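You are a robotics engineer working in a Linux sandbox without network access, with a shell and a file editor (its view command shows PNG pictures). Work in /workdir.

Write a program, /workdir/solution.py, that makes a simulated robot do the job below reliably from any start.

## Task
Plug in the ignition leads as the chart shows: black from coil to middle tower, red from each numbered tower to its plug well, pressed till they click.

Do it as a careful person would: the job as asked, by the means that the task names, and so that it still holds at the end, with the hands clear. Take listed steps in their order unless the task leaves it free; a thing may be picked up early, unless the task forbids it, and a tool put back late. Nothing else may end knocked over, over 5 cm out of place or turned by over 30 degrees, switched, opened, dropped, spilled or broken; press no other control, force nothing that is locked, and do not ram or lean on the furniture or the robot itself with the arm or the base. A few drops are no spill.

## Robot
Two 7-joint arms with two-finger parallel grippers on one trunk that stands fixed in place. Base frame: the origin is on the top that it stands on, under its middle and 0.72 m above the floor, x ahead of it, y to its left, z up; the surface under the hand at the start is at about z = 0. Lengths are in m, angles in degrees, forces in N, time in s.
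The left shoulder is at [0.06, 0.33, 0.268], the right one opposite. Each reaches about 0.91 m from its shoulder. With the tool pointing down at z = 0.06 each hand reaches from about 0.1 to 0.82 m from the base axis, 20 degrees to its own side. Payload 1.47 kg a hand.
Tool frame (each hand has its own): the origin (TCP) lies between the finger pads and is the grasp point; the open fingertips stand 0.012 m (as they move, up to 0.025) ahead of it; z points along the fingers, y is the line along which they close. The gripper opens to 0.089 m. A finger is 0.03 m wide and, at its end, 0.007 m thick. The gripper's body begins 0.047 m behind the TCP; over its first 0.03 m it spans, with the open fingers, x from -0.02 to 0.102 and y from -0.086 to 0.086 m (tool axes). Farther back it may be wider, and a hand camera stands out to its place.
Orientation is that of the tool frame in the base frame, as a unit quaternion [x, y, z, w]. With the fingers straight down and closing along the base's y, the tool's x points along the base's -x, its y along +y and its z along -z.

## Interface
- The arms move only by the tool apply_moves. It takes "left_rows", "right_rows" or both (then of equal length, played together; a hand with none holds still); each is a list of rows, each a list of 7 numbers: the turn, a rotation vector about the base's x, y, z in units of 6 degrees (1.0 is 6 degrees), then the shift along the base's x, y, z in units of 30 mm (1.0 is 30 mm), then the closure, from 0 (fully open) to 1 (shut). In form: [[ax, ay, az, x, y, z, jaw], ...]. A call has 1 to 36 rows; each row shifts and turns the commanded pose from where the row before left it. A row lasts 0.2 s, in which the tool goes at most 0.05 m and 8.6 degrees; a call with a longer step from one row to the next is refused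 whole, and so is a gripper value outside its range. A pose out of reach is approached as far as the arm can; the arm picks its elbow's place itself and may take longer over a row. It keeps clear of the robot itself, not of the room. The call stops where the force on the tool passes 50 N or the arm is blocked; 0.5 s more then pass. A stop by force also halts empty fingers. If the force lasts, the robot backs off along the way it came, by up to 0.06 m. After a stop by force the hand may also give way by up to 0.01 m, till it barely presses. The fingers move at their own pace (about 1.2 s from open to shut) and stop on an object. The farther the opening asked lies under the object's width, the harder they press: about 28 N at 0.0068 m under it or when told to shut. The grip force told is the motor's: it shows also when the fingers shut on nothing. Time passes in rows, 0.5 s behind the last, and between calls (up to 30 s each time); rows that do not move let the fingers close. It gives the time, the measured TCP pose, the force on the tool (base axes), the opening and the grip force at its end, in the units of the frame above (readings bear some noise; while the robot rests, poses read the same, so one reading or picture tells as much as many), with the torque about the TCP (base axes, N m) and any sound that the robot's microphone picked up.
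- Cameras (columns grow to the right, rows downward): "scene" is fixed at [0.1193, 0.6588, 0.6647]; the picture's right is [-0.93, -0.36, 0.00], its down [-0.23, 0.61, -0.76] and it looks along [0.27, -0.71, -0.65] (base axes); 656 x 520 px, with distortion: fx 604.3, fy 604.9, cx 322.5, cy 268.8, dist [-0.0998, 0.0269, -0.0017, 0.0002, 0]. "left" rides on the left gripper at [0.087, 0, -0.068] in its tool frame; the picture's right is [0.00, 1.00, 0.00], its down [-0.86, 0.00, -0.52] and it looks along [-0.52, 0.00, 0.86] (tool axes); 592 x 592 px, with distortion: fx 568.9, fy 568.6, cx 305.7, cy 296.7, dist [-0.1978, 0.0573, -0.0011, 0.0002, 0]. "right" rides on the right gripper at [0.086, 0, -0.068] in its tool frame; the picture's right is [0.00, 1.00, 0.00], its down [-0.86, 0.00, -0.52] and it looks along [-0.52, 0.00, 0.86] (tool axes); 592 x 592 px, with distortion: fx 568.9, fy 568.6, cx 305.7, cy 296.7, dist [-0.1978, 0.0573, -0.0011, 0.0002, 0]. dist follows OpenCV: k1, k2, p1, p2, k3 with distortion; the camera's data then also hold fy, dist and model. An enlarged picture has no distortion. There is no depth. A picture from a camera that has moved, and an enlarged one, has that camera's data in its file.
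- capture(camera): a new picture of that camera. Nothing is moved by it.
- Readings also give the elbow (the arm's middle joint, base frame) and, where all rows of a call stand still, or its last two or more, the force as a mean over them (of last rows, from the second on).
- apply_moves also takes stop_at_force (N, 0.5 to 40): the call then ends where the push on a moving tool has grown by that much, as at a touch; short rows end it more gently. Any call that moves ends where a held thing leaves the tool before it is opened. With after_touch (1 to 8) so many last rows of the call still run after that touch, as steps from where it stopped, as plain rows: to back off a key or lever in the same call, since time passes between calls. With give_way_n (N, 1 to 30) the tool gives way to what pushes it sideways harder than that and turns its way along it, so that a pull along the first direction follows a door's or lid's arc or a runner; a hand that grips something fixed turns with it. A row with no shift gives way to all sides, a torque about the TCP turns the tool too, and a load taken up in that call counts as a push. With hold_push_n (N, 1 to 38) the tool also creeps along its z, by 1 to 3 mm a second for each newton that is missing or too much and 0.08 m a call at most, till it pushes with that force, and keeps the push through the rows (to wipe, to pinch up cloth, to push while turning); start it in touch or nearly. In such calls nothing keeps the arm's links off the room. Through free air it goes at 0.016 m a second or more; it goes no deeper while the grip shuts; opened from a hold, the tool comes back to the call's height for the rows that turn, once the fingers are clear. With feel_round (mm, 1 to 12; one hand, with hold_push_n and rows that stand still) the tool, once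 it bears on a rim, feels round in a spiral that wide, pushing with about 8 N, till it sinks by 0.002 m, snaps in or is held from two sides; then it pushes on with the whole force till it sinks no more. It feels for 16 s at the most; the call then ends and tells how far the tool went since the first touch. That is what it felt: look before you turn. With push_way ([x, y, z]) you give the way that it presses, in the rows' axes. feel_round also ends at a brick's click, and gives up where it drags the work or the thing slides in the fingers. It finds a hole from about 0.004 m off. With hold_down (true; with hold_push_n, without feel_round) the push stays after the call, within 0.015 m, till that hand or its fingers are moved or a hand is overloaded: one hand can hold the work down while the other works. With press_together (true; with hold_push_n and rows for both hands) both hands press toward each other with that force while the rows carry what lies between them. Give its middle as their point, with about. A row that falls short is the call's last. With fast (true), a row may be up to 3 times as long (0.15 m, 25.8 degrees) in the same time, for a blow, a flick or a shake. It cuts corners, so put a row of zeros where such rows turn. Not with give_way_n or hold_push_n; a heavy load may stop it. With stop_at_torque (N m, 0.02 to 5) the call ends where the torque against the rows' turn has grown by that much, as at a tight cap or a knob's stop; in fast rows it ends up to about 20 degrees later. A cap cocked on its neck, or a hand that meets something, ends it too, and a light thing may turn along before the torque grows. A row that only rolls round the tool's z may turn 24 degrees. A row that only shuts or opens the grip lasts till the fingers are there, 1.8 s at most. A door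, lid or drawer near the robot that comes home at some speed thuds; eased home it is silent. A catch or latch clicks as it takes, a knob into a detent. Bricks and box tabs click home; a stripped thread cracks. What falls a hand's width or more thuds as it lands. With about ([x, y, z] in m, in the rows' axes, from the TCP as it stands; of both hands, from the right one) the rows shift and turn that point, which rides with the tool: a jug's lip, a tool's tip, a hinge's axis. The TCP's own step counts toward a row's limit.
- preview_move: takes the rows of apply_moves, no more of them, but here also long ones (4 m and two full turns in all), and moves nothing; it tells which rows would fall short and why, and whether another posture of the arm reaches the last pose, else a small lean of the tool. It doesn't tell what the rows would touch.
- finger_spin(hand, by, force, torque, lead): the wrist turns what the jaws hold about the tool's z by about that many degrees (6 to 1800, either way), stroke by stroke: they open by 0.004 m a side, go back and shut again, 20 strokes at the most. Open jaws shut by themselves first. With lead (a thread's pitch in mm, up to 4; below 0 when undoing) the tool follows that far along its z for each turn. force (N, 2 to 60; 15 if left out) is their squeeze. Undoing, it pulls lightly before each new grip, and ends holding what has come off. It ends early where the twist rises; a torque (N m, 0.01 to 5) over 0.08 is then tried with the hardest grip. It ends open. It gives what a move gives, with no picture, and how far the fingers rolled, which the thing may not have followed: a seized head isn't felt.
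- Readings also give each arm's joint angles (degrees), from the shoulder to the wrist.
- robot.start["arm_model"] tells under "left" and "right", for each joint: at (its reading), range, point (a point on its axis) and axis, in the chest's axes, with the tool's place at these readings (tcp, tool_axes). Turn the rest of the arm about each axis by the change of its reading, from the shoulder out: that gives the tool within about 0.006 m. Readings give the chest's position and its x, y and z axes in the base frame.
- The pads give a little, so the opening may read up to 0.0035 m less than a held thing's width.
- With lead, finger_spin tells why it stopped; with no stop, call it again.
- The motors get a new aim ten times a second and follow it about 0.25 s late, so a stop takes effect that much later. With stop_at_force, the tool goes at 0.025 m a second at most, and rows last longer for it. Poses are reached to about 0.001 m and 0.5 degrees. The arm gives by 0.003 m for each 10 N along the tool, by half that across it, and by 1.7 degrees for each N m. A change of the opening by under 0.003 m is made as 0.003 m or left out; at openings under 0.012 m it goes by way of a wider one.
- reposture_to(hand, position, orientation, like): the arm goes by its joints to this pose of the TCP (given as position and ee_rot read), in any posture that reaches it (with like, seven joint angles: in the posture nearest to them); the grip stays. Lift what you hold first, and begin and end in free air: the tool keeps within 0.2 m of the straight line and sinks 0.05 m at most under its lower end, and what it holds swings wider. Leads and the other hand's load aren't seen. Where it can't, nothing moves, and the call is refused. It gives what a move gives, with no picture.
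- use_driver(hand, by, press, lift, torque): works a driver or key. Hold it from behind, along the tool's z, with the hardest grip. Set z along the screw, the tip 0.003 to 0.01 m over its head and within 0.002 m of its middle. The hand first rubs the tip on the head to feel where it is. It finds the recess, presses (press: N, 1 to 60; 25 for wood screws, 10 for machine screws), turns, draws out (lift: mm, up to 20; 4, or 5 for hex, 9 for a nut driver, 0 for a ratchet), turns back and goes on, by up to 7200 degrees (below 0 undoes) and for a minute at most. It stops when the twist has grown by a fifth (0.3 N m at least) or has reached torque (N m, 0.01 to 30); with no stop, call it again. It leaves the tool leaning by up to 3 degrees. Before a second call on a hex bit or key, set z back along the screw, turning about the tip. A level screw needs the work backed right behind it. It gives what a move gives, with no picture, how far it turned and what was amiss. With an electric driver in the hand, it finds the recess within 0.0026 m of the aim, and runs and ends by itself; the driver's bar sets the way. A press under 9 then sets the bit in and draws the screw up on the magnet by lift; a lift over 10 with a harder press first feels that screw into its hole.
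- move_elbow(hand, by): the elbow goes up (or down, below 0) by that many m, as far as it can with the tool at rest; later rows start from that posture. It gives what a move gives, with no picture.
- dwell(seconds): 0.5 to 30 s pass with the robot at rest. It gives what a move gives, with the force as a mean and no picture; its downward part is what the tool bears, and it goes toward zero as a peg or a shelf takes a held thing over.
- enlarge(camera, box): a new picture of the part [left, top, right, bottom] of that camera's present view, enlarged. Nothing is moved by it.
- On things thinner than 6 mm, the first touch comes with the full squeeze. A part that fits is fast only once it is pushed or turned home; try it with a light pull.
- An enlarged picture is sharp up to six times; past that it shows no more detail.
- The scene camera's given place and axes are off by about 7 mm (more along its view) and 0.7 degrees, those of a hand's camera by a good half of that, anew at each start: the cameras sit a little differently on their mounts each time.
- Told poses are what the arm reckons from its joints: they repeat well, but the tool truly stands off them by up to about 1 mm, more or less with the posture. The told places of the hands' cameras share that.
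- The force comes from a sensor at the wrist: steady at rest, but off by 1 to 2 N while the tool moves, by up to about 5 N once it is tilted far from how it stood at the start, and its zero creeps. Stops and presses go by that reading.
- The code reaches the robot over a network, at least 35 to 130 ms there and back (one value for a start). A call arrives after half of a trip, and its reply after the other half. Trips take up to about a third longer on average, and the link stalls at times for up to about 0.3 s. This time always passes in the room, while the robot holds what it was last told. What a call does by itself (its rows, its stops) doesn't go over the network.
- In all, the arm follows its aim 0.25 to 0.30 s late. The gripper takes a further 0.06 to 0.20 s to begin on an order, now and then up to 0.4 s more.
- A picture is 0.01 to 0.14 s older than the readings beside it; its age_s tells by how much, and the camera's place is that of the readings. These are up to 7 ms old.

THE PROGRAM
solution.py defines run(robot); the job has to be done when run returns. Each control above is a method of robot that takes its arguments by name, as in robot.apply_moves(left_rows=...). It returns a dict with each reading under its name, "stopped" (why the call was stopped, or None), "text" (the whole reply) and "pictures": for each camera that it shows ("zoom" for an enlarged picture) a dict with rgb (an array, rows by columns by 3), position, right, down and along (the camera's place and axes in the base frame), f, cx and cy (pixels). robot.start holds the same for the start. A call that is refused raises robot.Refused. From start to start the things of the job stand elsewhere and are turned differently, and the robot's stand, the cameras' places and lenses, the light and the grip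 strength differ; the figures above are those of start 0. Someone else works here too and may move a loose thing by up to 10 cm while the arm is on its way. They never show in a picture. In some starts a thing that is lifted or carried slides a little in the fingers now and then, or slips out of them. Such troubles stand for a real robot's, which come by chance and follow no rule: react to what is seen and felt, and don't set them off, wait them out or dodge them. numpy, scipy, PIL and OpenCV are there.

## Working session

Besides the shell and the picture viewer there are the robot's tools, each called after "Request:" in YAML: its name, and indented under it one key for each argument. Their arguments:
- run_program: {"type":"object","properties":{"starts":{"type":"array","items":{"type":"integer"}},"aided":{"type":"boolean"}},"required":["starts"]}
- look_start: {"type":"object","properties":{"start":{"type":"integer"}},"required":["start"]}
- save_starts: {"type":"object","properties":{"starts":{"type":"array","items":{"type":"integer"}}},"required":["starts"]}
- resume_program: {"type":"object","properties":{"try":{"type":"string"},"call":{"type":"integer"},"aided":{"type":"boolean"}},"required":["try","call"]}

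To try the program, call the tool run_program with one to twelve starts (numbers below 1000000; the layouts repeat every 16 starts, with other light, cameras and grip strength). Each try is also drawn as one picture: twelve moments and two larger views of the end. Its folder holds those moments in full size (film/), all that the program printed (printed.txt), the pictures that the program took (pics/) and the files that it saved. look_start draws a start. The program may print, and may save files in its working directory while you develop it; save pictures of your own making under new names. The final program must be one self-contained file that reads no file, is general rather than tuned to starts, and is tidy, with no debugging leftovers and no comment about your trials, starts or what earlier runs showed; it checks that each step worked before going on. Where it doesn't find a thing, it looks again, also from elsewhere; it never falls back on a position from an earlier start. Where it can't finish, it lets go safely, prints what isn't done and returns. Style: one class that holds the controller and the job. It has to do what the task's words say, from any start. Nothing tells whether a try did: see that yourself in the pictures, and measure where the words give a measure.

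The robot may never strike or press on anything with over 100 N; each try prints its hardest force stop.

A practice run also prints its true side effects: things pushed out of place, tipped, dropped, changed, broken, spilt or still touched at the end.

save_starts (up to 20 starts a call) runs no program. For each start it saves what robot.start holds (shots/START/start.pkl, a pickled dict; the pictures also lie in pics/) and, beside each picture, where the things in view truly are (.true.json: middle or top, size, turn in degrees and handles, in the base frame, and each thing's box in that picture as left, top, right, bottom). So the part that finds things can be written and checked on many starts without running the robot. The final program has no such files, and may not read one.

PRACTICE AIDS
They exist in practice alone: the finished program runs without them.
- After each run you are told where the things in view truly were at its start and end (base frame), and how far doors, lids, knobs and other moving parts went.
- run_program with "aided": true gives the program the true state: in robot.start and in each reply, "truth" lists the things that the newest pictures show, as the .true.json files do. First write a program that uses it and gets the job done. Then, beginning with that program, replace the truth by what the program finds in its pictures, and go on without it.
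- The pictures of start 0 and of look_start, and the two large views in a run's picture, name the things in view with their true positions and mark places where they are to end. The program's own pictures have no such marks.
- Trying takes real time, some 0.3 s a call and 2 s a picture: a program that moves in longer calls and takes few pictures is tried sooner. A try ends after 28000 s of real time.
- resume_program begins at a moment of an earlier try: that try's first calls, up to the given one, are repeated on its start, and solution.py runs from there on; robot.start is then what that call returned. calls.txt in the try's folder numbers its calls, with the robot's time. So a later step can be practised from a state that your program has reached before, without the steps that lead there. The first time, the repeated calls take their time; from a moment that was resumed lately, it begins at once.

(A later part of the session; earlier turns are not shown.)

View /workdir/v/a.png

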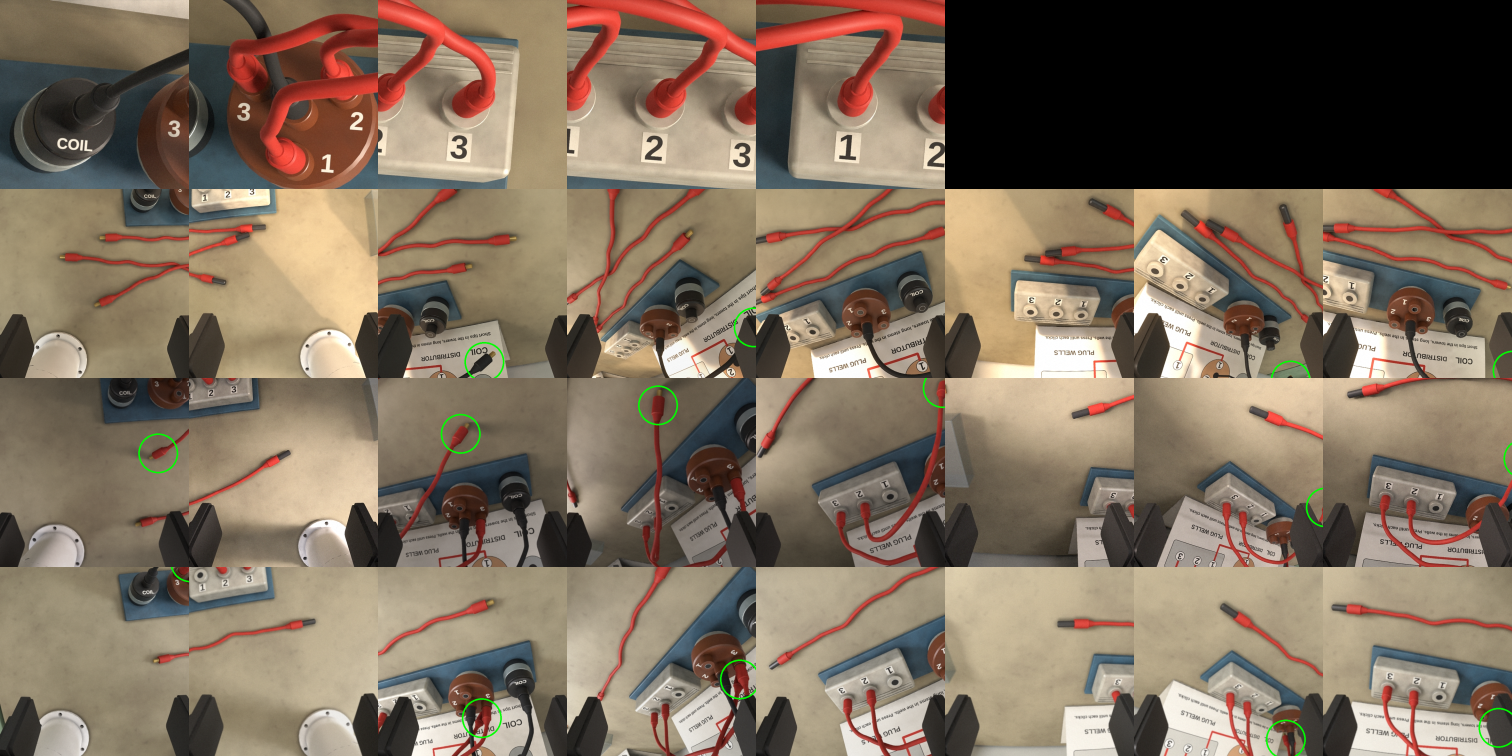

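```bash
cd /workdir && wc -l src/*.py && cat src/00_head.py src/10_motion.py
```

```text
  178 src/00_head.py
  306 src/10_motion.py
   76 src/20_camera.py
   76 src/30_rig.py
  120 src/40_boots.py
  200 src/50_take.py
  180 src/60_plug.py
  130 src/70_job.py
 1266 total
"""Plug in the ignition leads: black from the coil to the middle tower, red from each tower to its well.

One hand lifts a lead by a boot and holds it up, the other takes the boot that hangs free, and each
then presses its boot into its socket. The hands lean by 45 degrees against the boots, so that a
boot taken off the table can stand upright without a change of grip.

A boot's place is the middle of its shoulder (the face that seats on a socket), and its axis points
to its tip. The rig's frame has x from the coil to the wells and y toward the chart.
"""
from functools import partial
from types import SimpleNamespace as Record

import cv2
import numpy as np
from scipy.optimize import least_squares
from scipy.spatial.transform import Rotation

HANDS = ("left", "right")
OTHER = {"left": "right", "right": "left"}
SIDE = {"left": 1, "right": -1}
UP = np.array([0.0, 0.0, 1.0])

# The hand, in its tool frame.
FULL_OPENING = 0.0888
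CAMERA_PLACE = np.array([0.0865, 0.0, -0.0677])
CAMERA_LOOK = np.array([-0.517, 0.0, 0.856])
HAND_BALLS = np.array([  # x, y, z, radius; the fingers come first
    [0, 0.016, 0.004, 0.012], [0, -0.016, 0.004, 0.012],
    [0, 0.03, -0.025, 0.016], [0, -0.03, -0.025, 0.016],
    [0, 0.052, -0.047, 0.013], [0, -0.052, -0.047, 0.013],
    [0, 0.025, -0.07, 0.03], [0, -0.025, -0.07, 0.03],
    [0, 0.02, -0.105, 0.035], [0, -0.02, -0.105, 0.035],
    [-0.04, 0, -0.098, 0.024], [0.093, 0, -0.083, 0.021], [0.06, 0, -0.108, 0.012],
    [0, 0, -0.14, 0.05], [0, 0, -0.195, 0.052], [0, 0, -0.25, 0.06]])
FINGER_CORNERS = np.array([  # y counts from the pad
    [x, y, z] for x in (-0.015, 0.015)
    for y, z in ((0, 0.025), (0.008, 0.025), (0.015, 0.011), (0.035, -0.022), (0, -0.022))])
GRIP = Record(place=np.array([0.007, 0.0, 0.0354]), axis=np.array([1.0, 0.0, 1.0]) / np.sqrt(2))
GRIP_BACK = 0.0235  # from the shoulder to the middle of the grip
GRIP_SIDE = np.array([1.0, 0.0, -1.0]) / np.sqrt(2)  # from a held boot toward the hand

# The boots.
BODY_RADIUS = 0.0085
CONE_PROFILE = ((-0.0285, 0.0063), (-0.033, 0.005), (-0.039, 0.0035))
KINDS = {  # a lead that is held by one boot, tilted by showing_tilt, lets the other hang lower by its sag
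    "black": Record(body="dark", tip="brass", tip_length=0.013, tip_radius=0.004,
                    lead_length=0.305, showing_tilt=45, sag=0.07),
    "short": Record(body="red", tip="brass", tip_length=0.013, tip_radius=0.004,
                    lead_length=0.395, showing_tilt=25, sag=0.17),
    "long": Record(body="red", tip="dark", tip_length=0.030, tip_radius=0.0058,
                   lead_length=0.395, showing_tilt=25, sag=0.17)}
CONTRAST = np.array([[0.25, 0.25, 0.25], [1, -1, 0], [0, 1.5, -1.5]], np.float32).T
LEAST_SCORE = 0.52

# The sockets' mouths in the rig's frame, the headings of the fingers that keep the hand clear of
# the boots that are in before, and the headings along which an empty hand can watch.
SOCKETS = {
    "coil": Record(place=(-0.160, 0.0, 0.093), kind="black", headings=(30, 10, 60), watch=(120, 100, 135)),
    "middle tower": Record(place=(-0.062, 0.0, 0.091), kind="black", headings=(150, 170, 110), watch=(60, 75, 45)),
    "tower 1": Record(place=(-0.062, -0.030, 0.087), kind="short", headings=(60, 90, 40), watch=(150, 135, 160)),
    "tower 2": Record(place=(-0.036, 0.015, 0.087), kind="short", headings=(130, 120), watch=(198, 190, 184)),
    "tower 3": Record(place=(-0.088, 0.015, 0.087), kind="short", headings=(65,), watch=(192, 185, 115)),
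    "well 1": Record(place=(0.055, 0.0, 0.0605), kind="long", headings=(100, 80), watch=(35, 20, 50)),
    "well 2": Record(place=(0.105, 0.0, 0.0605), kind="long", headings=(100, 75), watch=(35, 20, 50)),
    "well 3": Record(place=(0.155, 0.0, 0.0605), kind="long", headings=(130, 155, 90), watch=(35, 20, 50))}
LEADS = ({"left": "coil", "right": "middle tower"}, {"left": "tower 3", "right": "well 3"},
         {"left": "tower 2", "right": "well 2"}, {"left": "tower 1", "right": "well 1"})
WAITING = ((35, 15), (30, 48), (50, 32))  # from the waiting left hand: the right socket's bearing; its own heading
HOVER = 0.011
EASED_OPENING = 0.0215
STRICTLY, LOOSELY, FREELY = (0, 1), (14, 3), (28, 5)  # play in degrees, least number of stops
ANY_WAY = -np.inf
MOST_SETBACKS = 8
RIG_VIEWS = ((0, 0.3, -110, -25), (-0.05, 0.22, -175, -20), (-0.09, 0.2, -65, 15))  # along, distance, heading, lean
LOOKOUTS = ((0.29, 0.17, 0.5), (0.23, 0.24, 0.4), (0.27, 0.12, 0.4), (0.38, 0.26, 0.5))  # x, y, camera height
RIG_BASE = ((0, 0, 0), (0.2, 0.055, 0.012))

GRID_STEP = 0.003
TABLE_GRID = np.stack(np.meshgrid(np.arange(0, 0.75, GRID_STEP), np.arange(-0.54, 0.54, GRID_STEP), 0), -1)[:, :, 0]


def unit(v):
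    v = np.asarray(v, float)
    return v / np.maximum(np.linalg.norm(v, axis=-1, keepdims=True), 1e-12)


def turn(axis, degrees):
    return Rotation.from_rotvec(unit(axis) * degrees, degrees=True).as_matrix()


def turn_between(start, end):
    """The rotation vector, in degrees and base axes, that takes one orientation to another."""
    return Rotation.from_matrix(end @ np.swapaxes(start, -1, -2)).as_rotvec(degrees=True)


def pose_between(start, end, share):
    spin = Rotation.from_rotvec(share * turn_between(start[1], end[1]), degrees=True)
    return start[0] + share * (end[0] - start[0]), spin.as_matrix() @ start[1]


def frame_of(axis, side):
    across = unit(np.cross(side, axis))
    return np.column_stack([axis, across, np.cross(axis, across)])


def heading_of(v):
    return np.degrees(np.arctan2(v[1], v[0]))


def leaning(heading, lean):
    """Tool axes with the fingers swung up from straight down toward a heading, the camera behind."""
    return turn(UP, heading) @ turn((0, 1, 0), -lean) @ np.diag([-1.0, 1.0, -1.0])


def box_distance(points, middle, half):
    out = np.abs(points - middle) - half
    return np.linalg.norm(np.maximum(out, 0), axis=-1) + np.minimum(out.max(-1), 0)


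def rig_parts_distance(local):
    """How far points in the rig's frame are from the plug cover, the coil and the distributor."""
    gaps = [box_distance(local, (0.105, 0, 0), (0.083, 0.038, 0.06))]
    for x, radius, top in ((-0.16, 0.028, 0.075), (-0.16, 0.01, 0.092), (-0.062, 0.045, 0.086)):
        gaps.append(np.maximum(np.hypot(local[..., 0] - x, local[..., 1]) - radius, local[..., 2] - top))
    return np.min(gaps, 0)


def cable_balls(first, second, kind, radius):
    """Balls along the bow that a lead makes between its two boots."""
    share = np.linspace(0, 1, 30)[:, None]
    for reach in np.arange(0.02, 0.4, 0.01):
        points = ((1 - share) ** 2 * ((1 + 2 * share) * first.place - 3 * share * reach * first.axis)
                  + share ** 2 * ((3 - 2 * share) * second.place - 3 * (1 - share) * reach * second.axis))
        if np.linalg.norm(np.diff(points, axis=0), axis=1).sum() > KINDS[kind].lead_length:
            break
    return np.c_[points, np.full(len(points), radius)]


def cheapest(options):
    return min(filter(None, options), key=lambda option: option.cost, default=None)


def ramp(x, low, high):
    return np.clip((x - low) / (high - low), 0, 1)


def read_pixels(image, pixels):
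    """The image at any array of pixel positions; zero outside it."""
    count = pixels.size // 2
    rows = np.resize(np.clip(pixels, -9, 9999).astype(np.float32), (count // 512 + 1, 512, 2))
    values = cv2.remap(image, rows, None, cv2.INTER_LINEAR).reshape(-1, *image.shape[2:])
    return values[:count].reshape(pixels.shape[:-1] + image.shape[2:])


class LeadFitter:
    """The controller and the job. A step that fails raises RuntimeError, and the job takes stock."""

    def __init__(self, robot):
        self.robot = robot
        self.reading = robot.start
        self.random = np.random.default_rng(0)
        self.arms = {hand: self.read_arm(hand) for hand in HANDS}
        self.jaw = {hand: 0.0 for hand in HANDS}
        self.held = {hand: None for hand in HANDS}
        self.refused = {hand: np.zeros((0, 7)) for hand in HANDS}
        self.mount = {hand: np.zeros(6) for hand in HANDS}
        self.table_colour = {}
        self.rig = None
        self.rig_is_sure = False
        self.nudges = 0
        self.setbacks = 0
        self.dead_ends = 0
        self.waiting = WAITING[0]
        self.heading = {}
        self.plugged = set()
        self.hanging = np.zeros((0, 4))
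        self.tried = []

    # ------------------------------------------------------------------ straight moves

    def pose(self, hand):
        return (np.array(self.reading[hand + "_position"]),
                Rotation.from_quat(self.reading[hand + "_ee_rot"]).as_matrix())

    def joints(self, hand):
        return np.radians(self.reading[hand + "_joint angles"])

    def force(self, hand):
        return np.array(self.reading[hand + "_wrist_force"])

    def shift(self, hand, by, spin=(0, 0, 0), pace=0.03, **options):
        """Shift and turn the commanded pose, by at most `pace` metres a row."""
        by, spin = np.asarray(by, float), np.asarray(spin, float)
        count = int(np.clip(np.ceil(max(np.linalg.norm(by) / pace, np.linalg.norm(spin) / 7)), 1, 36))
        row = [*(spin / count / 6).tolist(), *(by / count / 0.03).tolist(), self.jaw[hand]]
        self.reading = self.robot.apply_moves(**{hand + "_rows": [row] * count}, **options)
        return not self.reading["stopped"]

    def go_straight(self, hand, place, axes, **options):
        """Move in a line; tells whether the hand got there."""
        now, now_axes = self.pose(hand)
        self.shift(hand, place - now, turn_between(now_axes, axes), **options)
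        return self.is_at(hand, place, axes)

    def is_at(self, hand, place, axes, within=0.003):
        now, now_axes = self.pose(hand)
        return (np.linalg.norm(place - now) < within
                and np.linalg.norm(turn_between(now_axes, axes)) < 700 * within)

    def set_opening(self, hand, opening):
        jaw = float(1 - opening / FULL_OPENING)
        if jaw != self.jaw[hand]:
            self.jaw[hand] = jaw
            self.shift(hand, (0, 0, 0))

    # ------------------------------------------------------------------ the arms and the room

    def read_arm(self, hand):
        start = self.robot.start
        model, chest = start["arm_model"][hand], np.array(start["chest axes"])
        points = np.array(model["point"] + [model["tcp"]]) @ chest + start["chest position"]
        axes = unit(np.array(model["axis"]) @ chest)
        low, high = np.radians(np.clip(model["range"], -175, 175)).T
        return Record(zero=np.radians(model["at"]), low=low, high=high, points=points, axes=axes,
                      cross=np.array([np.cross(np.eye(3), axis) for axis in axes]),
                      tool=Rotation.from_matrix((np.array(model["tool_axes"]) @ chest).T).as_matrix())

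    def forward(self, hand, postures):
        """For many postures: the TCP, the tool's axes, and each joint's point and axis."""
        arm = self.arms[hand]
        angles = (np.atleast_2d(postures) - arm.zero)[:, :, None, None]
        turns = np.eye(3) + np.sin(angles) * arm.cross + (1 - np.cos(angles)) * (arm.cross @ arm.cross)
        frame = np.tile(np.eye(3), (len(angles), 1, 1))
        point = np.tile(arm.points[0], (len(angles), 1))
        points, axes = [], []
        for joint in range(7):
            points.append(point)
            axes.append(frame @ arm.axes[joint])
            frame = frame @ turns[:, joint]
            point = point + frame @ (arm.points[joint + 1] - arm.points[joint])
        return point, frame @ arm.tool, np.stack(points, 1), np.stack(axes, 1)

    def solve(self, hand, place, axes, seeds):
        """The postures that the seeds lead to at a pose, and how far each is from being singular."""
        arm, postures = self.arms[hand], seeds
        for _ in range(22):
            tcp, tool, points, joint_axes = self.forward(hand, postures)
            miss = np.hstack([place - tcp, 0.3 * np.radians(turn_between(tool, axes))])
            effect = np.concatenate([np.cross(joint_axes, tcp[:, None] - points), 0.3 * joint_axes], 2)
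            normal = effect.transpose(0, 2, 1) @ effect
            step = (effect @ np.linalg.solve(normal + 1e-4 * np.eye(6), miss[..., None]))[..., 0]
            step /= np.maximum(1, np.abs(step).max(1, keepdims=True) / 0.6)
            postures = np.clip(postures + step, arm.low + 0.08, arm.high - 0.08)
        there = np.linalg.norm(miss, axis=1) < 1e-3
        return postures[there], np.sqrt(np.abs(np.linalg.eigvalsh(normal[there])[:, 0]))

    def balls(self, hand, postures):
        """Balls that cover the hand, the forearm and the upper arm: their middles and radii."""
        tcp, tool, points, axes = self.forward(hand, postures)
        shoulder, elbow, wrist = points[:, 1], points[:, 3], points[:, 5]
        crook = wrist + axes[:, 4] * ((elbow - wrist) * axes[:, 4]).sum(1, keepdims=True)
        links = [wrist + share * (crook - wrist) for share in (0, 0.25, 0.5, 0.75)]
        links += [elbow, (elbow + shoulder) / 2]
        on_hand = tcp[:, None] + HAND_BALLS[:, :3] @ tool.transpose(0, 2, 1)
        return (np.concatenate([on_hand, np.stack(links, 1)], 1),
                np.r_[HAND_BALLS[:, 3], 0.075, 0.06, 0.06, 0.075, 0.09, 0.075])

    def room_distance(self, points):
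        """How far points are from the table, the robot's mast, the rig, the chart and the wall."""
        gaps = [points[..., 2],
                box_distance(points, (-0.05, 0, 0), (0.11, 0.05, 0.13)),
                box_distance(points, (-0.1, 0, 0.5), (0.1, 0.03, 0.5))]
        if self.rig:
            local = (points - self.rig.place) @ self.rig.axes
            gaps += [box_distance(local, *RIG_BASE), rig_parts_distance(local),
                     np.maximum(0.44 - np.abs(local[..., 0]), local[..., 2] - 0.08)]
            behind, height = local[..., 1] - 0.045, local[..., 2]
            gaps += [np.maximum(0.47 * height - 0.883 * behind, height - 0.27), 0.22 - behind]
        return np.min(gaps, 0)

    def clearance(self, hand, postures, things, margin=0.0):
        """Each posture's least gap to the robot itself and, beyond a margin, to the room and to
        `things` (balls)."""
        middles, radii = self.balls(hand, postures)
        gaps = [self.room_distance(middles) - radii - margin]
        for side in HANDS:
            offset = middles[:, :-4] - self.arms[side].points[0]
            offset[..., 2] = np.maximum(offset[..., 2], 0)
            gaps.append(np.linalg.norm(offset, axis=-1) - 0.064 - radii[:-4])
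        gaps.append(np.linalg.norm(middles[:, -6:-2] - middles[:, 11:12], axis=-1) - 0.075)
        if len(things):
            square = ((middles ** 2).sum(-1)[..., None] - 2 * middles @ things[:, :3].T
                      + (things[:, :3] ** 2).sum(-1))
            gaps.append((np.sqrt(np.abs(square)) - things[:, 3]).min(-1) - radii - margin)
        return np.hstack(gaps).min(1)

    def other_arm(self, hand):
        middles, radii = self.balls(OTHER[hand], self.joints(OTHER[hand]))
        return np.c_[middles[0], radii + 0.005]

    # ------------------------------------------------------------------ planned moves

    @staticmethod
    def stop(place, axes, things=(), margin=None, play=0.0):
        """A pose on a route, and what to keep off on the way there. With a `margin` the way may be any
        that keeps so far off; without, it is a line. The tool may stand about `play` degrees otherwise."""
        return Record(place=np.asarray(place, float), axes=axes, things=things, margin=margin, play=play)

    def postures_at(self, hand, stop, near):
        """Different postures that reach a stop clear of everything, and their discomfort."""
        arm = self.arms[hand]
        low = np.maximum(arm.low, np.radians([-90, -70, -120, 20, -175, -95, -175]))
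        high = np.minimum(arm.high, np.radians([130, 70, 120, 175, 175, 130, 175]))
        seeds = np.vstack([near, self.random.uniform(low, high, (300, 7))])
        swings = Rotation.from_rotvec(self.random.normal(0, stop.play, (len(seeds), 3)), degrees=True)
        postures, ease = self.solve(hand, stop.place, swings.as_matrix() @ stop.axes, seeds)
        if not len(postures):
            return postures, ease
        gap = self.clearance(hand, postures, stop.things)
        room = np.minimum(postures - arm.low, arm.high - postures)
        _, tool, points, _ = self.forward(hand, postures)
        elbow, swing = points[:, 3, 2], np.linalg.norm(turn_between(stop.axes, tool), axis=1)
        cost = (1.5 * ramp(room, 0.4, 0.08).sum(1) ** 2 + 2 * ramp(elbow, 0.52, 0.25)
                + ramp(ease, 0.08, 0.02) + 0.5 * ramp(gap, 0.03, 0) + (swing / 30) ** 2
                + ramp(np.abs(postures[:, [0, 2]]), 1.7, 3).sum(1) + 2 * ramp(postures[:, 3], 2.6, 3.1) ** 2
                + 5 * ramp(np.abs(postures[:, None] - self.refused[hand]).max(-1), 0.6, 0.2).sum(1))
        chosen = []
        for index in np.argsort(cost):
            if gap[index] > 0 and (np.abs(postures[chosen] - postures[index]).max(1) > 0.15).all():
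                chosen.append(index)
        return postures[chosen[:150]], cost[chosen[:150]]

    def keeps_line(self, hand, starts, ends):
        """For pairs of postures: whether turning the joints evenly keeps the tool near its line."""
        (first, first_axes), (last, last_axes) = self.forward(hand, starts)[:2], self.forward(hand, ends)[:2]
        good = np.abs(starts[:, None, :4] - ends[:, :4]).max(-1) < 1.2
        for share in (0.5, 0.25, 0.75):
            a, b = np.nonzero(good)
            if len(a):
                tcp, tool = self.forward(hand, starts[a] + share * (ends[b] - starts[a]))[:2]
                off = tcp - first[a] - share * (last[b] - first[a])
                swing = turn_between(first_axes[a], tool) - share * turn_between(first_axes[a], last_axes[b])
                good[a, b] = ((np.linalg.norm(off, axis=1) < 0.02 + 0.2 * np.linalg.norm(last[b] - first[a], axis=1))
                              & (np.linalg.norm(swing, axis=1) < 18))
        return good

    def leg_is_clear(self, hand, start, end, stop):
        """Whether turning the joints evenly keeps the arm clear, by a margin that grows from both ends."""
        if stop.margin == ANY_WAY:
            return True
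        postures = np.linspace(start, end, 4 + int(np.abs(end - start).max() / 0.08))
        tcp = self.forward(hand, postures)[0]
        from_ends = np.linalg.norm(tcp - tcp[[0, -1], None], axis=-1, keepdims=True).min(0)
        gap = self.clearance(hand, postures, stop.things, np.minimum(0.25 * from_ends, stop.margin or 0))
        return gap.min() >= min(0.0, gap[0] - 0.003)

    def plan(self, hand, stops, ahead=()):
        """The easiest chain of postures through the stops that leaves a way on through the stops
        `ahead`, and its cost, or None."""
        count, stops = len(stops), [*stops, *ahead]
        layers, costs = [self.joints(hand)[None]], []
        weight = np.array([1, 1, 0.8, 0.8, 0.5, 0.6, 0.4])
        for stop in stops:
            postures, discomfort = self.postures_at(hand, stop, layers[-1])
            if not len(postures):
                return None
            travel = np.linalg.norm((layers[-1][:, None] - postures) * weight, axis=-1)
            effort = 0.5 * travel
            if stop.margin is None:
                effort = np.where(self.keeps_line(hand, layers[-1], postures), travel ** 2, np.inf)
            costs.append(effort + (0.3 if stop.play else 1) * discomfort)
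            layers.append(postures)
        checked = set()
        for _ in range(250):
            total, back = np.zeros(1), []
            for cost in costs:
                back.append((total[:, None] + cost).argmin(0))
                total = (total[:, None] + cost).min(0)
            if not np.isfinite(total.min()):
                return None
            chain = [total.argmin()]
            for best in reversed(back):
                chain.insert(0, best[chain[0]])
            for leg, (a, b) in enumerate(zip(chain, chain[1:])):
                if (leg, a, b) not in checked:
                    if not self.leg_is_clear(hand, layers[leg][a], layers[leg + 1][b], stops[leg]):
                        costs[leg][a, b] = np.inf
                        costs[leg][:, b] += 0.05
                        break
                    checked.add((leg, a, b))
            else:
                postures = [layer[index] for layer, index in zip(layers[1:], chain[1:])]
                return Record(legs=list(zip(stops[:count], postures)), cost=total.min())
        return None

    def go_by_joints(self, hand, posture):
        """Turn the joints evenly to a posture; tells whether the arm took it."""
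        start = self.joints(hand)
        count = int(np.ceil(np.abs((posture - start) / [1, 1, 1.2, 1.2, 2, 1.5, 2.8]).max() + 1e-6))
        for share in np.arange(1, count + 1) / count:
            target = start + share * (posture - start)
            (place,), (axes,) = self.forward(hand, target)[:2]
            try:
                self.reading = self.robot.reposture_to(
                    hand=hand, position=place.tolist(), like=np.degrees(target).tolist(),
                    orientation=Rotation.from_matrix(axes).as_quat().tolist())
            except self.robot.Refused:
                self.refused[hand] = np.vstack([self.refused[hand], posture])
                return False
            self.check_grips()
            if not self.is_at(hand, place, axes, 0.015):
                raise RuntimeError(f"the {hand} arm did not get to its place")
            if np.abs(self.joints(hand) - target).max() > 0.5:
                return False
        return True

    def follow(self, hand, route, plan_afresh):
        """Go by a route, and by a new one whenever the arm does not take a posture as planned; tells
        whether the hand got through."""
        for _ in range(8):
            if not route:
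                break
            for stop, posture in route.legs:
                if not self.go_by_joints(hand, posture):
                    if stop.margin is None:
                        (place,), (axes,) = self.forward(hand, posture)[:2]
                        self.go_straight(hand, place, axes, pace=0.01, stop_at_force=10)
                        self.check_grips()
                    break
            goal = route.legs[-1][0]
            if self.is_at(hand, goal.place, goal.axes, 0.015):
                return True
            route = plan_afresh()
        return False

    def stops_along(self, poses, things, play, count):
        """Stops along the lines from each pose to the next, at least `count` a line. The poses
        themselves are to be met exactly."""
        stops = []
        for start, end in zip(poses, poses[1:]):
            length = max(np.linalg.norm(end[0] - start[0]) / 0.18, np.linalg.norm(turn_between(start[1], end[1])) / 50)
            steps = max(count, int(length) + 1)
            stops += [self.stop(*pose_between(start, end, share), things, play=play * (share < 1))
                      for share in np.arange(1, steps + 1) / steps]
        return stops

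    def plan_travel(self, hand, place, axes, then=()):
        """Plan an empty hand's way to a pose, in a posture from which the stops `then` can follow."""
        things = self.things_near(hand)
        if not self.plan(hand, [self.stop(place, axes, things, ANY_WAY)], then):
            return None
        now, now_axes = self.pose(hand)
        back = self.stop(now - 0.07 * now_axes[:, 2], now_axes, things, play=8)
        for margin in (0.04, 0.01):
            rise = self.stop([*back.place[:2], max(now[2] + 0.05, 0.32)], now_axes, things, margin, 20)
            above = self.stop([*(place - 0.08 * axes[:, 2])[:2], max(place[2] + 0.05, 0.3)], axes, things, margin, 20)
            aside = self.stop((0.33, 0.3 * SIDE[hand], 0.38), leaning(180, 0), things, margin, 20)
            for detours in ([[]], [[back], [above], [rise], [back, rise]],
                            [[rise, above], [rise, aside, above], [aside]]):
                routes = [self.plan(hand, [*detour, self.stop(place, axes, things, margin)], then) for detour in detours]
                if any(routes):
                    return cheapest(routes)
        return None

    def travel(self, hand, place, axes):
        """Take an empty hand to a pose; tells whether there was a way."""
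        plan = partial(self.plan_travel, hand, place, axes)
        return self.is_at(hand, place, axes, 0.015) or self.follow(hand, plan(), plan)

    def things_near(self, hand):
        """Balls that cover the other arm and the leads that are off the table."""
        things = [self.other_arm(hand), self.hanging]
        for lead in LEADS:
            ends = [Record(place=self.socket(name), axis=-UP) for name in lead.values() if name in self.plugged]
            if len(ends) == 1 and self.held[OTHER[hand]]:
                ends.append(self.held_boot(OTHER[hand]))
            if len(ends) == 2:
                things.append(cable_balls(*ends, SOCKETS[lead[hand]].kind, 0.01))
        return np.vstack(things)

    def park(self, hand):
        if not self.travel(hand, np.array([0.3, 0.45 * SIDE[hand], 0.3]), leaning(-110 * SIDE[hand], 10)):
            raise RuntimeError(f"the {hand} arm has no way aside")
```

```bash
cd /workdir && cat src/20_camera.py src/30_rig.py src/40_boots.py
```

```text
    # ------------------------------------------------------------------ pictures

    def view_of(self, hand, picture):
        """A picture with its camera's data, and the part of it that the fingers leave free."""
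        axes = np.array([picture["right"], picture["down"], picture["along"]]).T
        view = Record(hand=hand, colour=np.log(picture["rgb"].astype(np.float32) + 6),
                      place=np.array(picture["position"]), axes=Rotation.from_matrix(axes).as_matrix(),
                      focal=np.array([picture["f"], picture.get("fy", picture["f"])]),
                      centre=np.array([picture["cx"], picture["cy"]]),
                      lens=picture.get("dist", np.zeros(5)), layers=None, tip_weight=0.35)
        view.free = np.ones(view.colour.shape[:2], np.float32)
        for side in (1, -1):
            self.mask_finger(view, hand, side)
        return view

    def mask_finger(self, view, hand, side):
        place, axes = self.pose(hand)
        corners = (FINGER_CORNERS + [0, self.reading[hand + "_width"] / 2, 0]) * [1, side, 1]
        outline = cv2.convexHull(self.project(view, place + corners @ axes.T).astype(np.int32))
        cv2.fillConvexPoly(view.free, outline, 0)

    def look(self, hand, box=None):
        if box is None:
            return self.view_of(hand, self.robot.capture(camera=hand)["pictures"][hand])
        return self.view_of(hand, self.robot.enlarge(camera=hand, box=box)["pictures"]["zoom"])

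    def camera(self, view, mounts=None):
        """Where the camera truly was: as told, but for the way it sits on its mount."""
        mount = (mounts or self.mount)[view.hand]
        return view.place + view.axes @ mount[:3], view.axes @ Rotation.from_rotvec(mount[3:]).as_matrix()

    def project(self, view, points, mounts=None):
        place, axes = self.camera(view, mounts)
        local = (points - place) @ axes
        depth = np.maximum(local[..., 2], 1e-3)
        x, y = local[..., 0] / depth, local[..., 1] / depth
        k1, k2, p1, p2 = view.lens[:4]
        square = np.minimum(x * x + y * y, 1)
        scale = 1 + k1 * square + k2 * square ** 2 + np.clip(2 * (p1 * y + p2 * x), -0.1, 0.1)
        return np.stack([x * scale + p2 * square, y * scale + p1 * square], -1) * view.focal + view.centre

    def sample(self, view, layer, points):
        return read_pixels(layer, self.project(view, points))

    def layers(self, view):
        """How red, brass, dark and blue each pixel is, judged against the table's colour."""
        if view.layers is None:
            colour = cv2.GaussianBlur(view.colour, (0, 0), 0.7)
            red, green, blue = np.moveaxis(colour - self.table_colour[view.hand], -1, 0)
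            redness, warmth = red - green, green - blue
            shade = colour[..., 1] - cv2.blur(cv2.dilate(colour[..., 1], np.ones((41, 41))), (81, 81))
            plain = ramp(redness, 0.45, 0.2)
            view.layers = {
                "red": ramp(redness, 0.25, 0.6),
                "brass": ramp(warmth, 0.1, 0.3) * ramp(redness - warmth, 0.2, 0),
                "dark": ramp(shade + 2 * np.minimum(warmth, 0), -0.35, -0.75) * ramp(warmth, 0.25, 0.05) * plain,
                "blue": ramp(redness + warmth, -0.35, -0.65)}
        return view.layers

    def table_map(self, views, name, height):
        """A layer of the views, drawn on the table's grid as if it all lay at one height."""
        return np.max([self.sample(view, self.layers(view)[name] * view.free, TABLE_GRID + height * UP)
                       for view in views], 0)

    @staticmethod
    def looking_at(target, distance, heading, lean):
        axes = leaning(heading, lean)
        return target - axes @ (CAMERA_PLACE + distance * CAMERA_LOOK), axes

    def look_at(self, hand, target, distance, heading, lean):
        """An empty hand's view of a point from about that side, or None if there is no way there."""
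        for swing, scale, dip in ((0, 1, 0), (-20, 1, -10), (20, 1.2, -10), (0, 0.8, 10), (-40, 1.1, -20)):
            if self.travel(hand, *self.looking_at(target, scale * distance, heading + swing * SIDE[hand], lean + dip)):
                return self.look(hand)
        return None

    # ------------------------------------------------------------------ the rig and the chart

    def socket(self, name, rig=None):
        rig = rig or self.rig
        return rig.place + rig.axes @ SOCKETS[name].place

    def spot_rig(self, views):
        """The rig's rough pose, from its blue base around the coil, the cap and the cover, or None."""
        blue = self.table_map(views, "blue", 0.012)
        reach = np.arange(-75, 76) * GRID_STEP
        around = np.stack(np.meshgrid(reach, reach, 0), -1)[:, :, 0]
        best, rig = 0.008 / GRID_STEP ** 2, None
        for heading in range(-150, -29, 2):
            local = around @ turn(UP, heading)
            pattern = np.where(box_distance(local, *RIG_BASE) < 0, 1.0, -1.0) - 2 * (rig_parts_distance(local) < 0)
            fit = cv2.filter2D(blue, -1, pattern, borderType=cv2.BORDER_CONSTANT)
            if fit.max() > best:
                best = fit.max()
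                rig = Record(place=TABLE_GRID[np.unravel_index(fit.argmax(), fit.shape)], axes=turn(UP, heading))
        return rig

    def find_mouth(self, view, guess, within, least=1.0):
        """The middle of the rings that make a socket's mouth, level with `guess`, or None if it is hidden."""
        step, ring, slack = 0.0003, 28, int(within / 0.0003)
        reach = np.arange(-ring - slack, ring + slack + 1) * step
        patch = guess + np.stack([*np.meshgrid(reach, reach), np.zeros((len(reach),) * 2)], -1)
        if self.sample(view, view.free, patch[slack:-slack:4, slack:-slack:4]).min() < 1:
            return None
        grey = cv2.GaussianBlur(self.sample(view, view.colour, patch).mean(-1), (0, 0), 1)
        slopes = [cv2.Sobel(grey, -1, *order) for order in ((1, 0), (0, 1))]
        strength = np.hypot(*slopes) + 0.3
        x, y = np.meshgrid(*[np.arange(-ring, ring + 1) * step] * 2)
        distance, score = np.hypot(x, y) + 1e-9, 0
        for radius in np.arange(0.0036, 0.0072, 0.0004):
            band = np.exp(-0.5 * ((distance - radius) / step) ** 2)
            score += sum(cv2.filter2D(slope / strength, -1, band / band.sum() * way / distance)
                         for slope, way in zip(slopes, (x, y))) ** 2
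        score = cv2.resize(score[ring:-ring, ring:-ring], None, fx=5, fy=5, interpolation=cv2.INTER_CUBIC)
        row, column = (np.array(np.unravel_index(score.argmax(), score.shape)) - 2) / 5 - slack
        self.last_score = score.max()
        if score.max() < least or max(abs(row), abs(column)) > slack - 0.5:
            return None
        return guess + np.array([column, row, 0]) * step

    def fit_rig(self, views, rig, calibrate, level):
        """The rig's pose by its sockets, or None. With `calibrate`, the cameras' mounts are fitted too.
        With `level`, the rig is taken to stand flat on the table."""
        def unpack(values):
            mounts = dict(zip(HANDS, values[6:].reshape(2, 6))) if calibrate else self.mount
            tilt = Rotation.from_rotvec([*values[4:6], 0]).as_matrix()
            return Record(place=values[1:4], axes=tilt @ turn(UP, np.degrees(values[0]))), mounts

        def misses(values):
            pose, mounts = unpack(values)
            return np.array([(self.project(view, self.socket(name, pose), mounts) - pixel)
                             * np.linalg.norm(self.socket(name, rig) - view.place) / view.focal
                             for view, name, pixel in mouths])

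        def residuals(values):
            firmness = np.repeat([20 if level else 0.02, 0.15, 0.1, 0.15, 0.1], 3)
            return 1000 * np.r_[misses(values).ravel(), values[3:] * firmness]

        values = np.r_[np.radians(heading_of(rig.axes[:, 0])), rig.place[:2], 0, 0, 0, self.mount["left"], self.mount["right"]]
        for within in (0.014, 0.007, 0.004):
            mouths = [(view, name, self.find_mouth(view, self.socket(name, rig), within, 0.25))
                      for view in views for name in SOCKETS if name not in self.plugged]
            mouths = [(view, name, self.project(view, point)) for view, name, point in mouths if point is not None]
            if len(mouths) < 2:
                return None
            for loss in ("soft_l1", "cauchy"):
                values = least_squares(residuals, values, loss=loss, x_scale=0.001).x
            rig, self.mount = unpack(values)
        agreeing = np.linalg.norm(misses(values), axis=1) < 0.002
        self.last_misses = misses(values) * 1000, mouths
        return rig if agreeing.sum() >= max(2, 0.7 * len(mouths)) else None

    # ------------------------------------------------------------------ seeing boots

    @staticmethod
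    def outline(kind):
        """Points on a boot's outline: along and across its axis; how far they bulge toward a camera
        behind and ahead of them; their outward normal; and whether they belong to the tip."""
        length, radius = KINDS[kind].tip_length, KINDS[kind].tip_radius
        half = [(along, BODY_RADIUS, 0, 0, 0, 1, 0) for along in (-0.003, -0.009, -0.015, -0.021)]
        half += [(along, across, 0, 0, -0.2, 1, 0) for along, across in CONE_PROFILE]
        half += [(0, 0.007, 0.0048, -0.0048, 1, 0, 0),
                 (0, 0.002, 0.0083, 0.9 * radius, 1, 0, 0)]
        half += [(share * length, radius, (1 - share) * 0.007, 0, 0, 1, 1) for share in (0.25, 0.5, 0.75)]
        half += [(length, 0.001, radius - 0.0017, 0.0017 - radius, 1, 0, 1)]
        return np.vstack([half, np.multiply(half, [1, -1, 1, 1, 1, -1, 1])]).T

    def on_boots(self, view, places, axes, along, across, behind=0, ahead=0):
        """The pixels of points on boots, each boot taken as a flat cut-out that faces the camera."""
        sight = self.camera(view)[0] - places
        level = (sight * axes).sum(-1, keepdims=True)
        sideways = np.cross(axes, sight)
        bulge = np.where(along > level, behind, ahead)
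        along = along + bulge * (along - level) / (np.linalg.norm(sideways, axis=-1, keepdims=True) + 1e-9 - bulge)
        return self.project(view, places[:, None] + along[..., None] * axes[:, None]
                            + across[:, None] * unit(sideways)[:, None])

    def colour_match(self, view, kind, places, axes):
        """How well boots at these poses have the right colours at their body and their tip."""
        shape, layers = KINDS[kind], self.layers(view)
        along = np.r_[-0.006, -0.006, -0.012, -0.018, -0.018, 0.6 * shape.tip_length]
        across = np.array([0.0045, -0.0045, 0, 0.0045, -0.0045, 0])
        pixels = self.on_boots(view, places, axes, along, across, behind=0.004)
        body = read_pixels(layers[shape.body], pixels[:, :-1]).mean(1)
        return body ** 2 * read_pixels(layers[shape.tip] * view.free, pixels[:, -1])

    def edge_match(self, view, kind, places, axes, margin):
        """How well the outlines of boots at these poses lie within `margin` of fitting edges (0 to 1)."""
        shape, layers = KINDS[kind], self.layers(view)
        along, across, behind, ahead, out_along, out_across, on_tip = self.outline(kind)
        margin = max(margin, 1.2 * np.linalg.norm(places[0] - view.place) / view.focal[0])
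        deep, inside, outside = [
            self.on_boots(view, places, axes, along + step * out_along, across + step * out_across, behind, ahead)
            for step in (-max(margin, 0.002), -margin, margin)]
        step = read_pixels(view.colour, inside) - read_pixels(view.colour, outside)
        contrast = np.linalg.norm(step @ CONTRAST, axis=-1)
        colour = np.where(on_tip, read_pixels(layers[shape.tip], deep), read_pixels(layers[shape.body], deep))
        free = read_pixels(view.free, outside)
        score = free * colour * contrast / (contrast + 0.25) + (1 - free) * 0.3
        return score[:, on_tip == 0].mean(1) ** (1 - view.tip_weight) * score[:, on_tip == 1].mean(1) ** view.tip_weight

    def fit_boot(self, views, boot, deep, shifts, swings):
        """The pose near `boot` that suits the views best. It may be off by about `shifts` (along its
        axis, across, and toward `deep`) and `swings` (degrees; across, and toward `deep`)."""
        across = unit(np.cross(deep, boot.axis))
        frame = np.array([boot.axis, across, np.cross(boot.axis, across)])

        def poses(trials):
            return (boot.place + trials[:, :3] * shifts @ np.array([boot.axis, across, unit(deep)]),
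                    unit(boot.axis + trials[:, 3:] * np.radians(swings) @ frame[1:]))

        mean, spread = np.zeros(5), np.eye(5)
        for margin in np.geomspace(0.0025, 0.0002, 16):
            trials = self.random.multivariate_normal(mean, spread, 200)
            score = np.mean([self.edge_match(view, boot.kind, *poses(trials), margin) for view in views], 0)
            best = trials[np.argsort(0.002 * (trials ** 2).sum(1) - score)[:25]]
            spread = 0.25 * spread + 0.75 * (best - mean).T @ (best - mean) / len(best)
            mean = best.mean(0)
        places, axes = poses(mean[None])
        score = min(self.edge_match(view, boot.kind, places, axes, 0.0015)[0] for view in views)
        return Record(kind=boot.kind, place=places[0], axis=axes[0], score=score)

    def spot_boots(self, view, kind, places, axes):
        """Rough poses of the boots that a view shows, out of all these places and directions."""
        tips = cv2.dilate(self.layers(view)[KINDS[kind].tip], np.ones((25, 25)))
        bodies = cv2.dilate(self.layers(view)[KINDS[kind].body], np.ones((15, 15)))
        places = places[self.sample(view, tips * bodies * view.free, places) > 0.4]
        trials = []
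        for axis in axes if len(places) else ():
            likely = places[self.colour_match(view, kind, places, axis[None]) > 0.4]
            if len(likely):
                scores = self.edge_match(view, kind, likely, axis[None], 0.0025)
                trials += [Record(kind=kind, place=place, axis=axis, score=score)
                           for place, score in zip(likely, scores) if score > 0.4]
        return self.distinct(trials)[:8]

    @staticmethod
    def distinct(boots):
        kept = []
        for boot in sorted(boots, key=lambda boot: -boot.score):
            if all(np.linalg.norm(boot.place - other.place) > 0.013 for other in kept):
                kept.append(boot)
        return kept

    def lying_boots(self, view, kind):
        """The boots of a kind that a view shows on the table."""
        places = TABLE_GRID.reshape(-1, 3) + BODY_RADIUS * UP
        axes = [turn(UP, heading)[:, 0] for heading in range(0, 360, 10)]
        boots = [self.fit_boot([view], boot, view.place - boot.place, (0.002, 0.002, 0.0005), (6, 2))
                 for boot in self.spot_boots(view, kind, places, axes)]
        return self.distinct([boot for boot in boots if boot.score > LEAST_SCORE])

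    def laid_flat(self, boot, view):
        """The boot, moved along a view's line of sight till it lies on the table."""
        sight = boot.place - self.camera(view)[0]
        return Record(kind=boot.kind, place=boot.place + sight * (BODY_RADIUS - boot.place[2]) / sight[2],
                      axis=unit(boot.axis * [1, 1, 0]))

    def boots_around(self, view, kind, place):
        """The boots that a view shows about as far away as `place`, each at the range that its size tells."""
        sight = unit(view.place - place)
        across = unit(np.cross(sight, view.axes[:, 1]))
        along = np.cross(sight, across)
        reach = np.arange(-0.16, 0.16, 0.003)
        places = (place + reach[:, None, None] * across + reach[:, None] * along).reshape(-1, 3)
        axes = [turn(sight, angle) @ along for angle in range(0, 360, 10)]
        boots = self.spot_boots(view, kind, places, axes)
        for _ in range(2):
            boots = [self.fit_boot([view], boot, view.place - boot.place, (0.003, 0.002, 0.04), (6, 25))
                     for boot in boots]
        return self.distinct([boot for boot in boots if boot.score > LEAST_SCORE])
```

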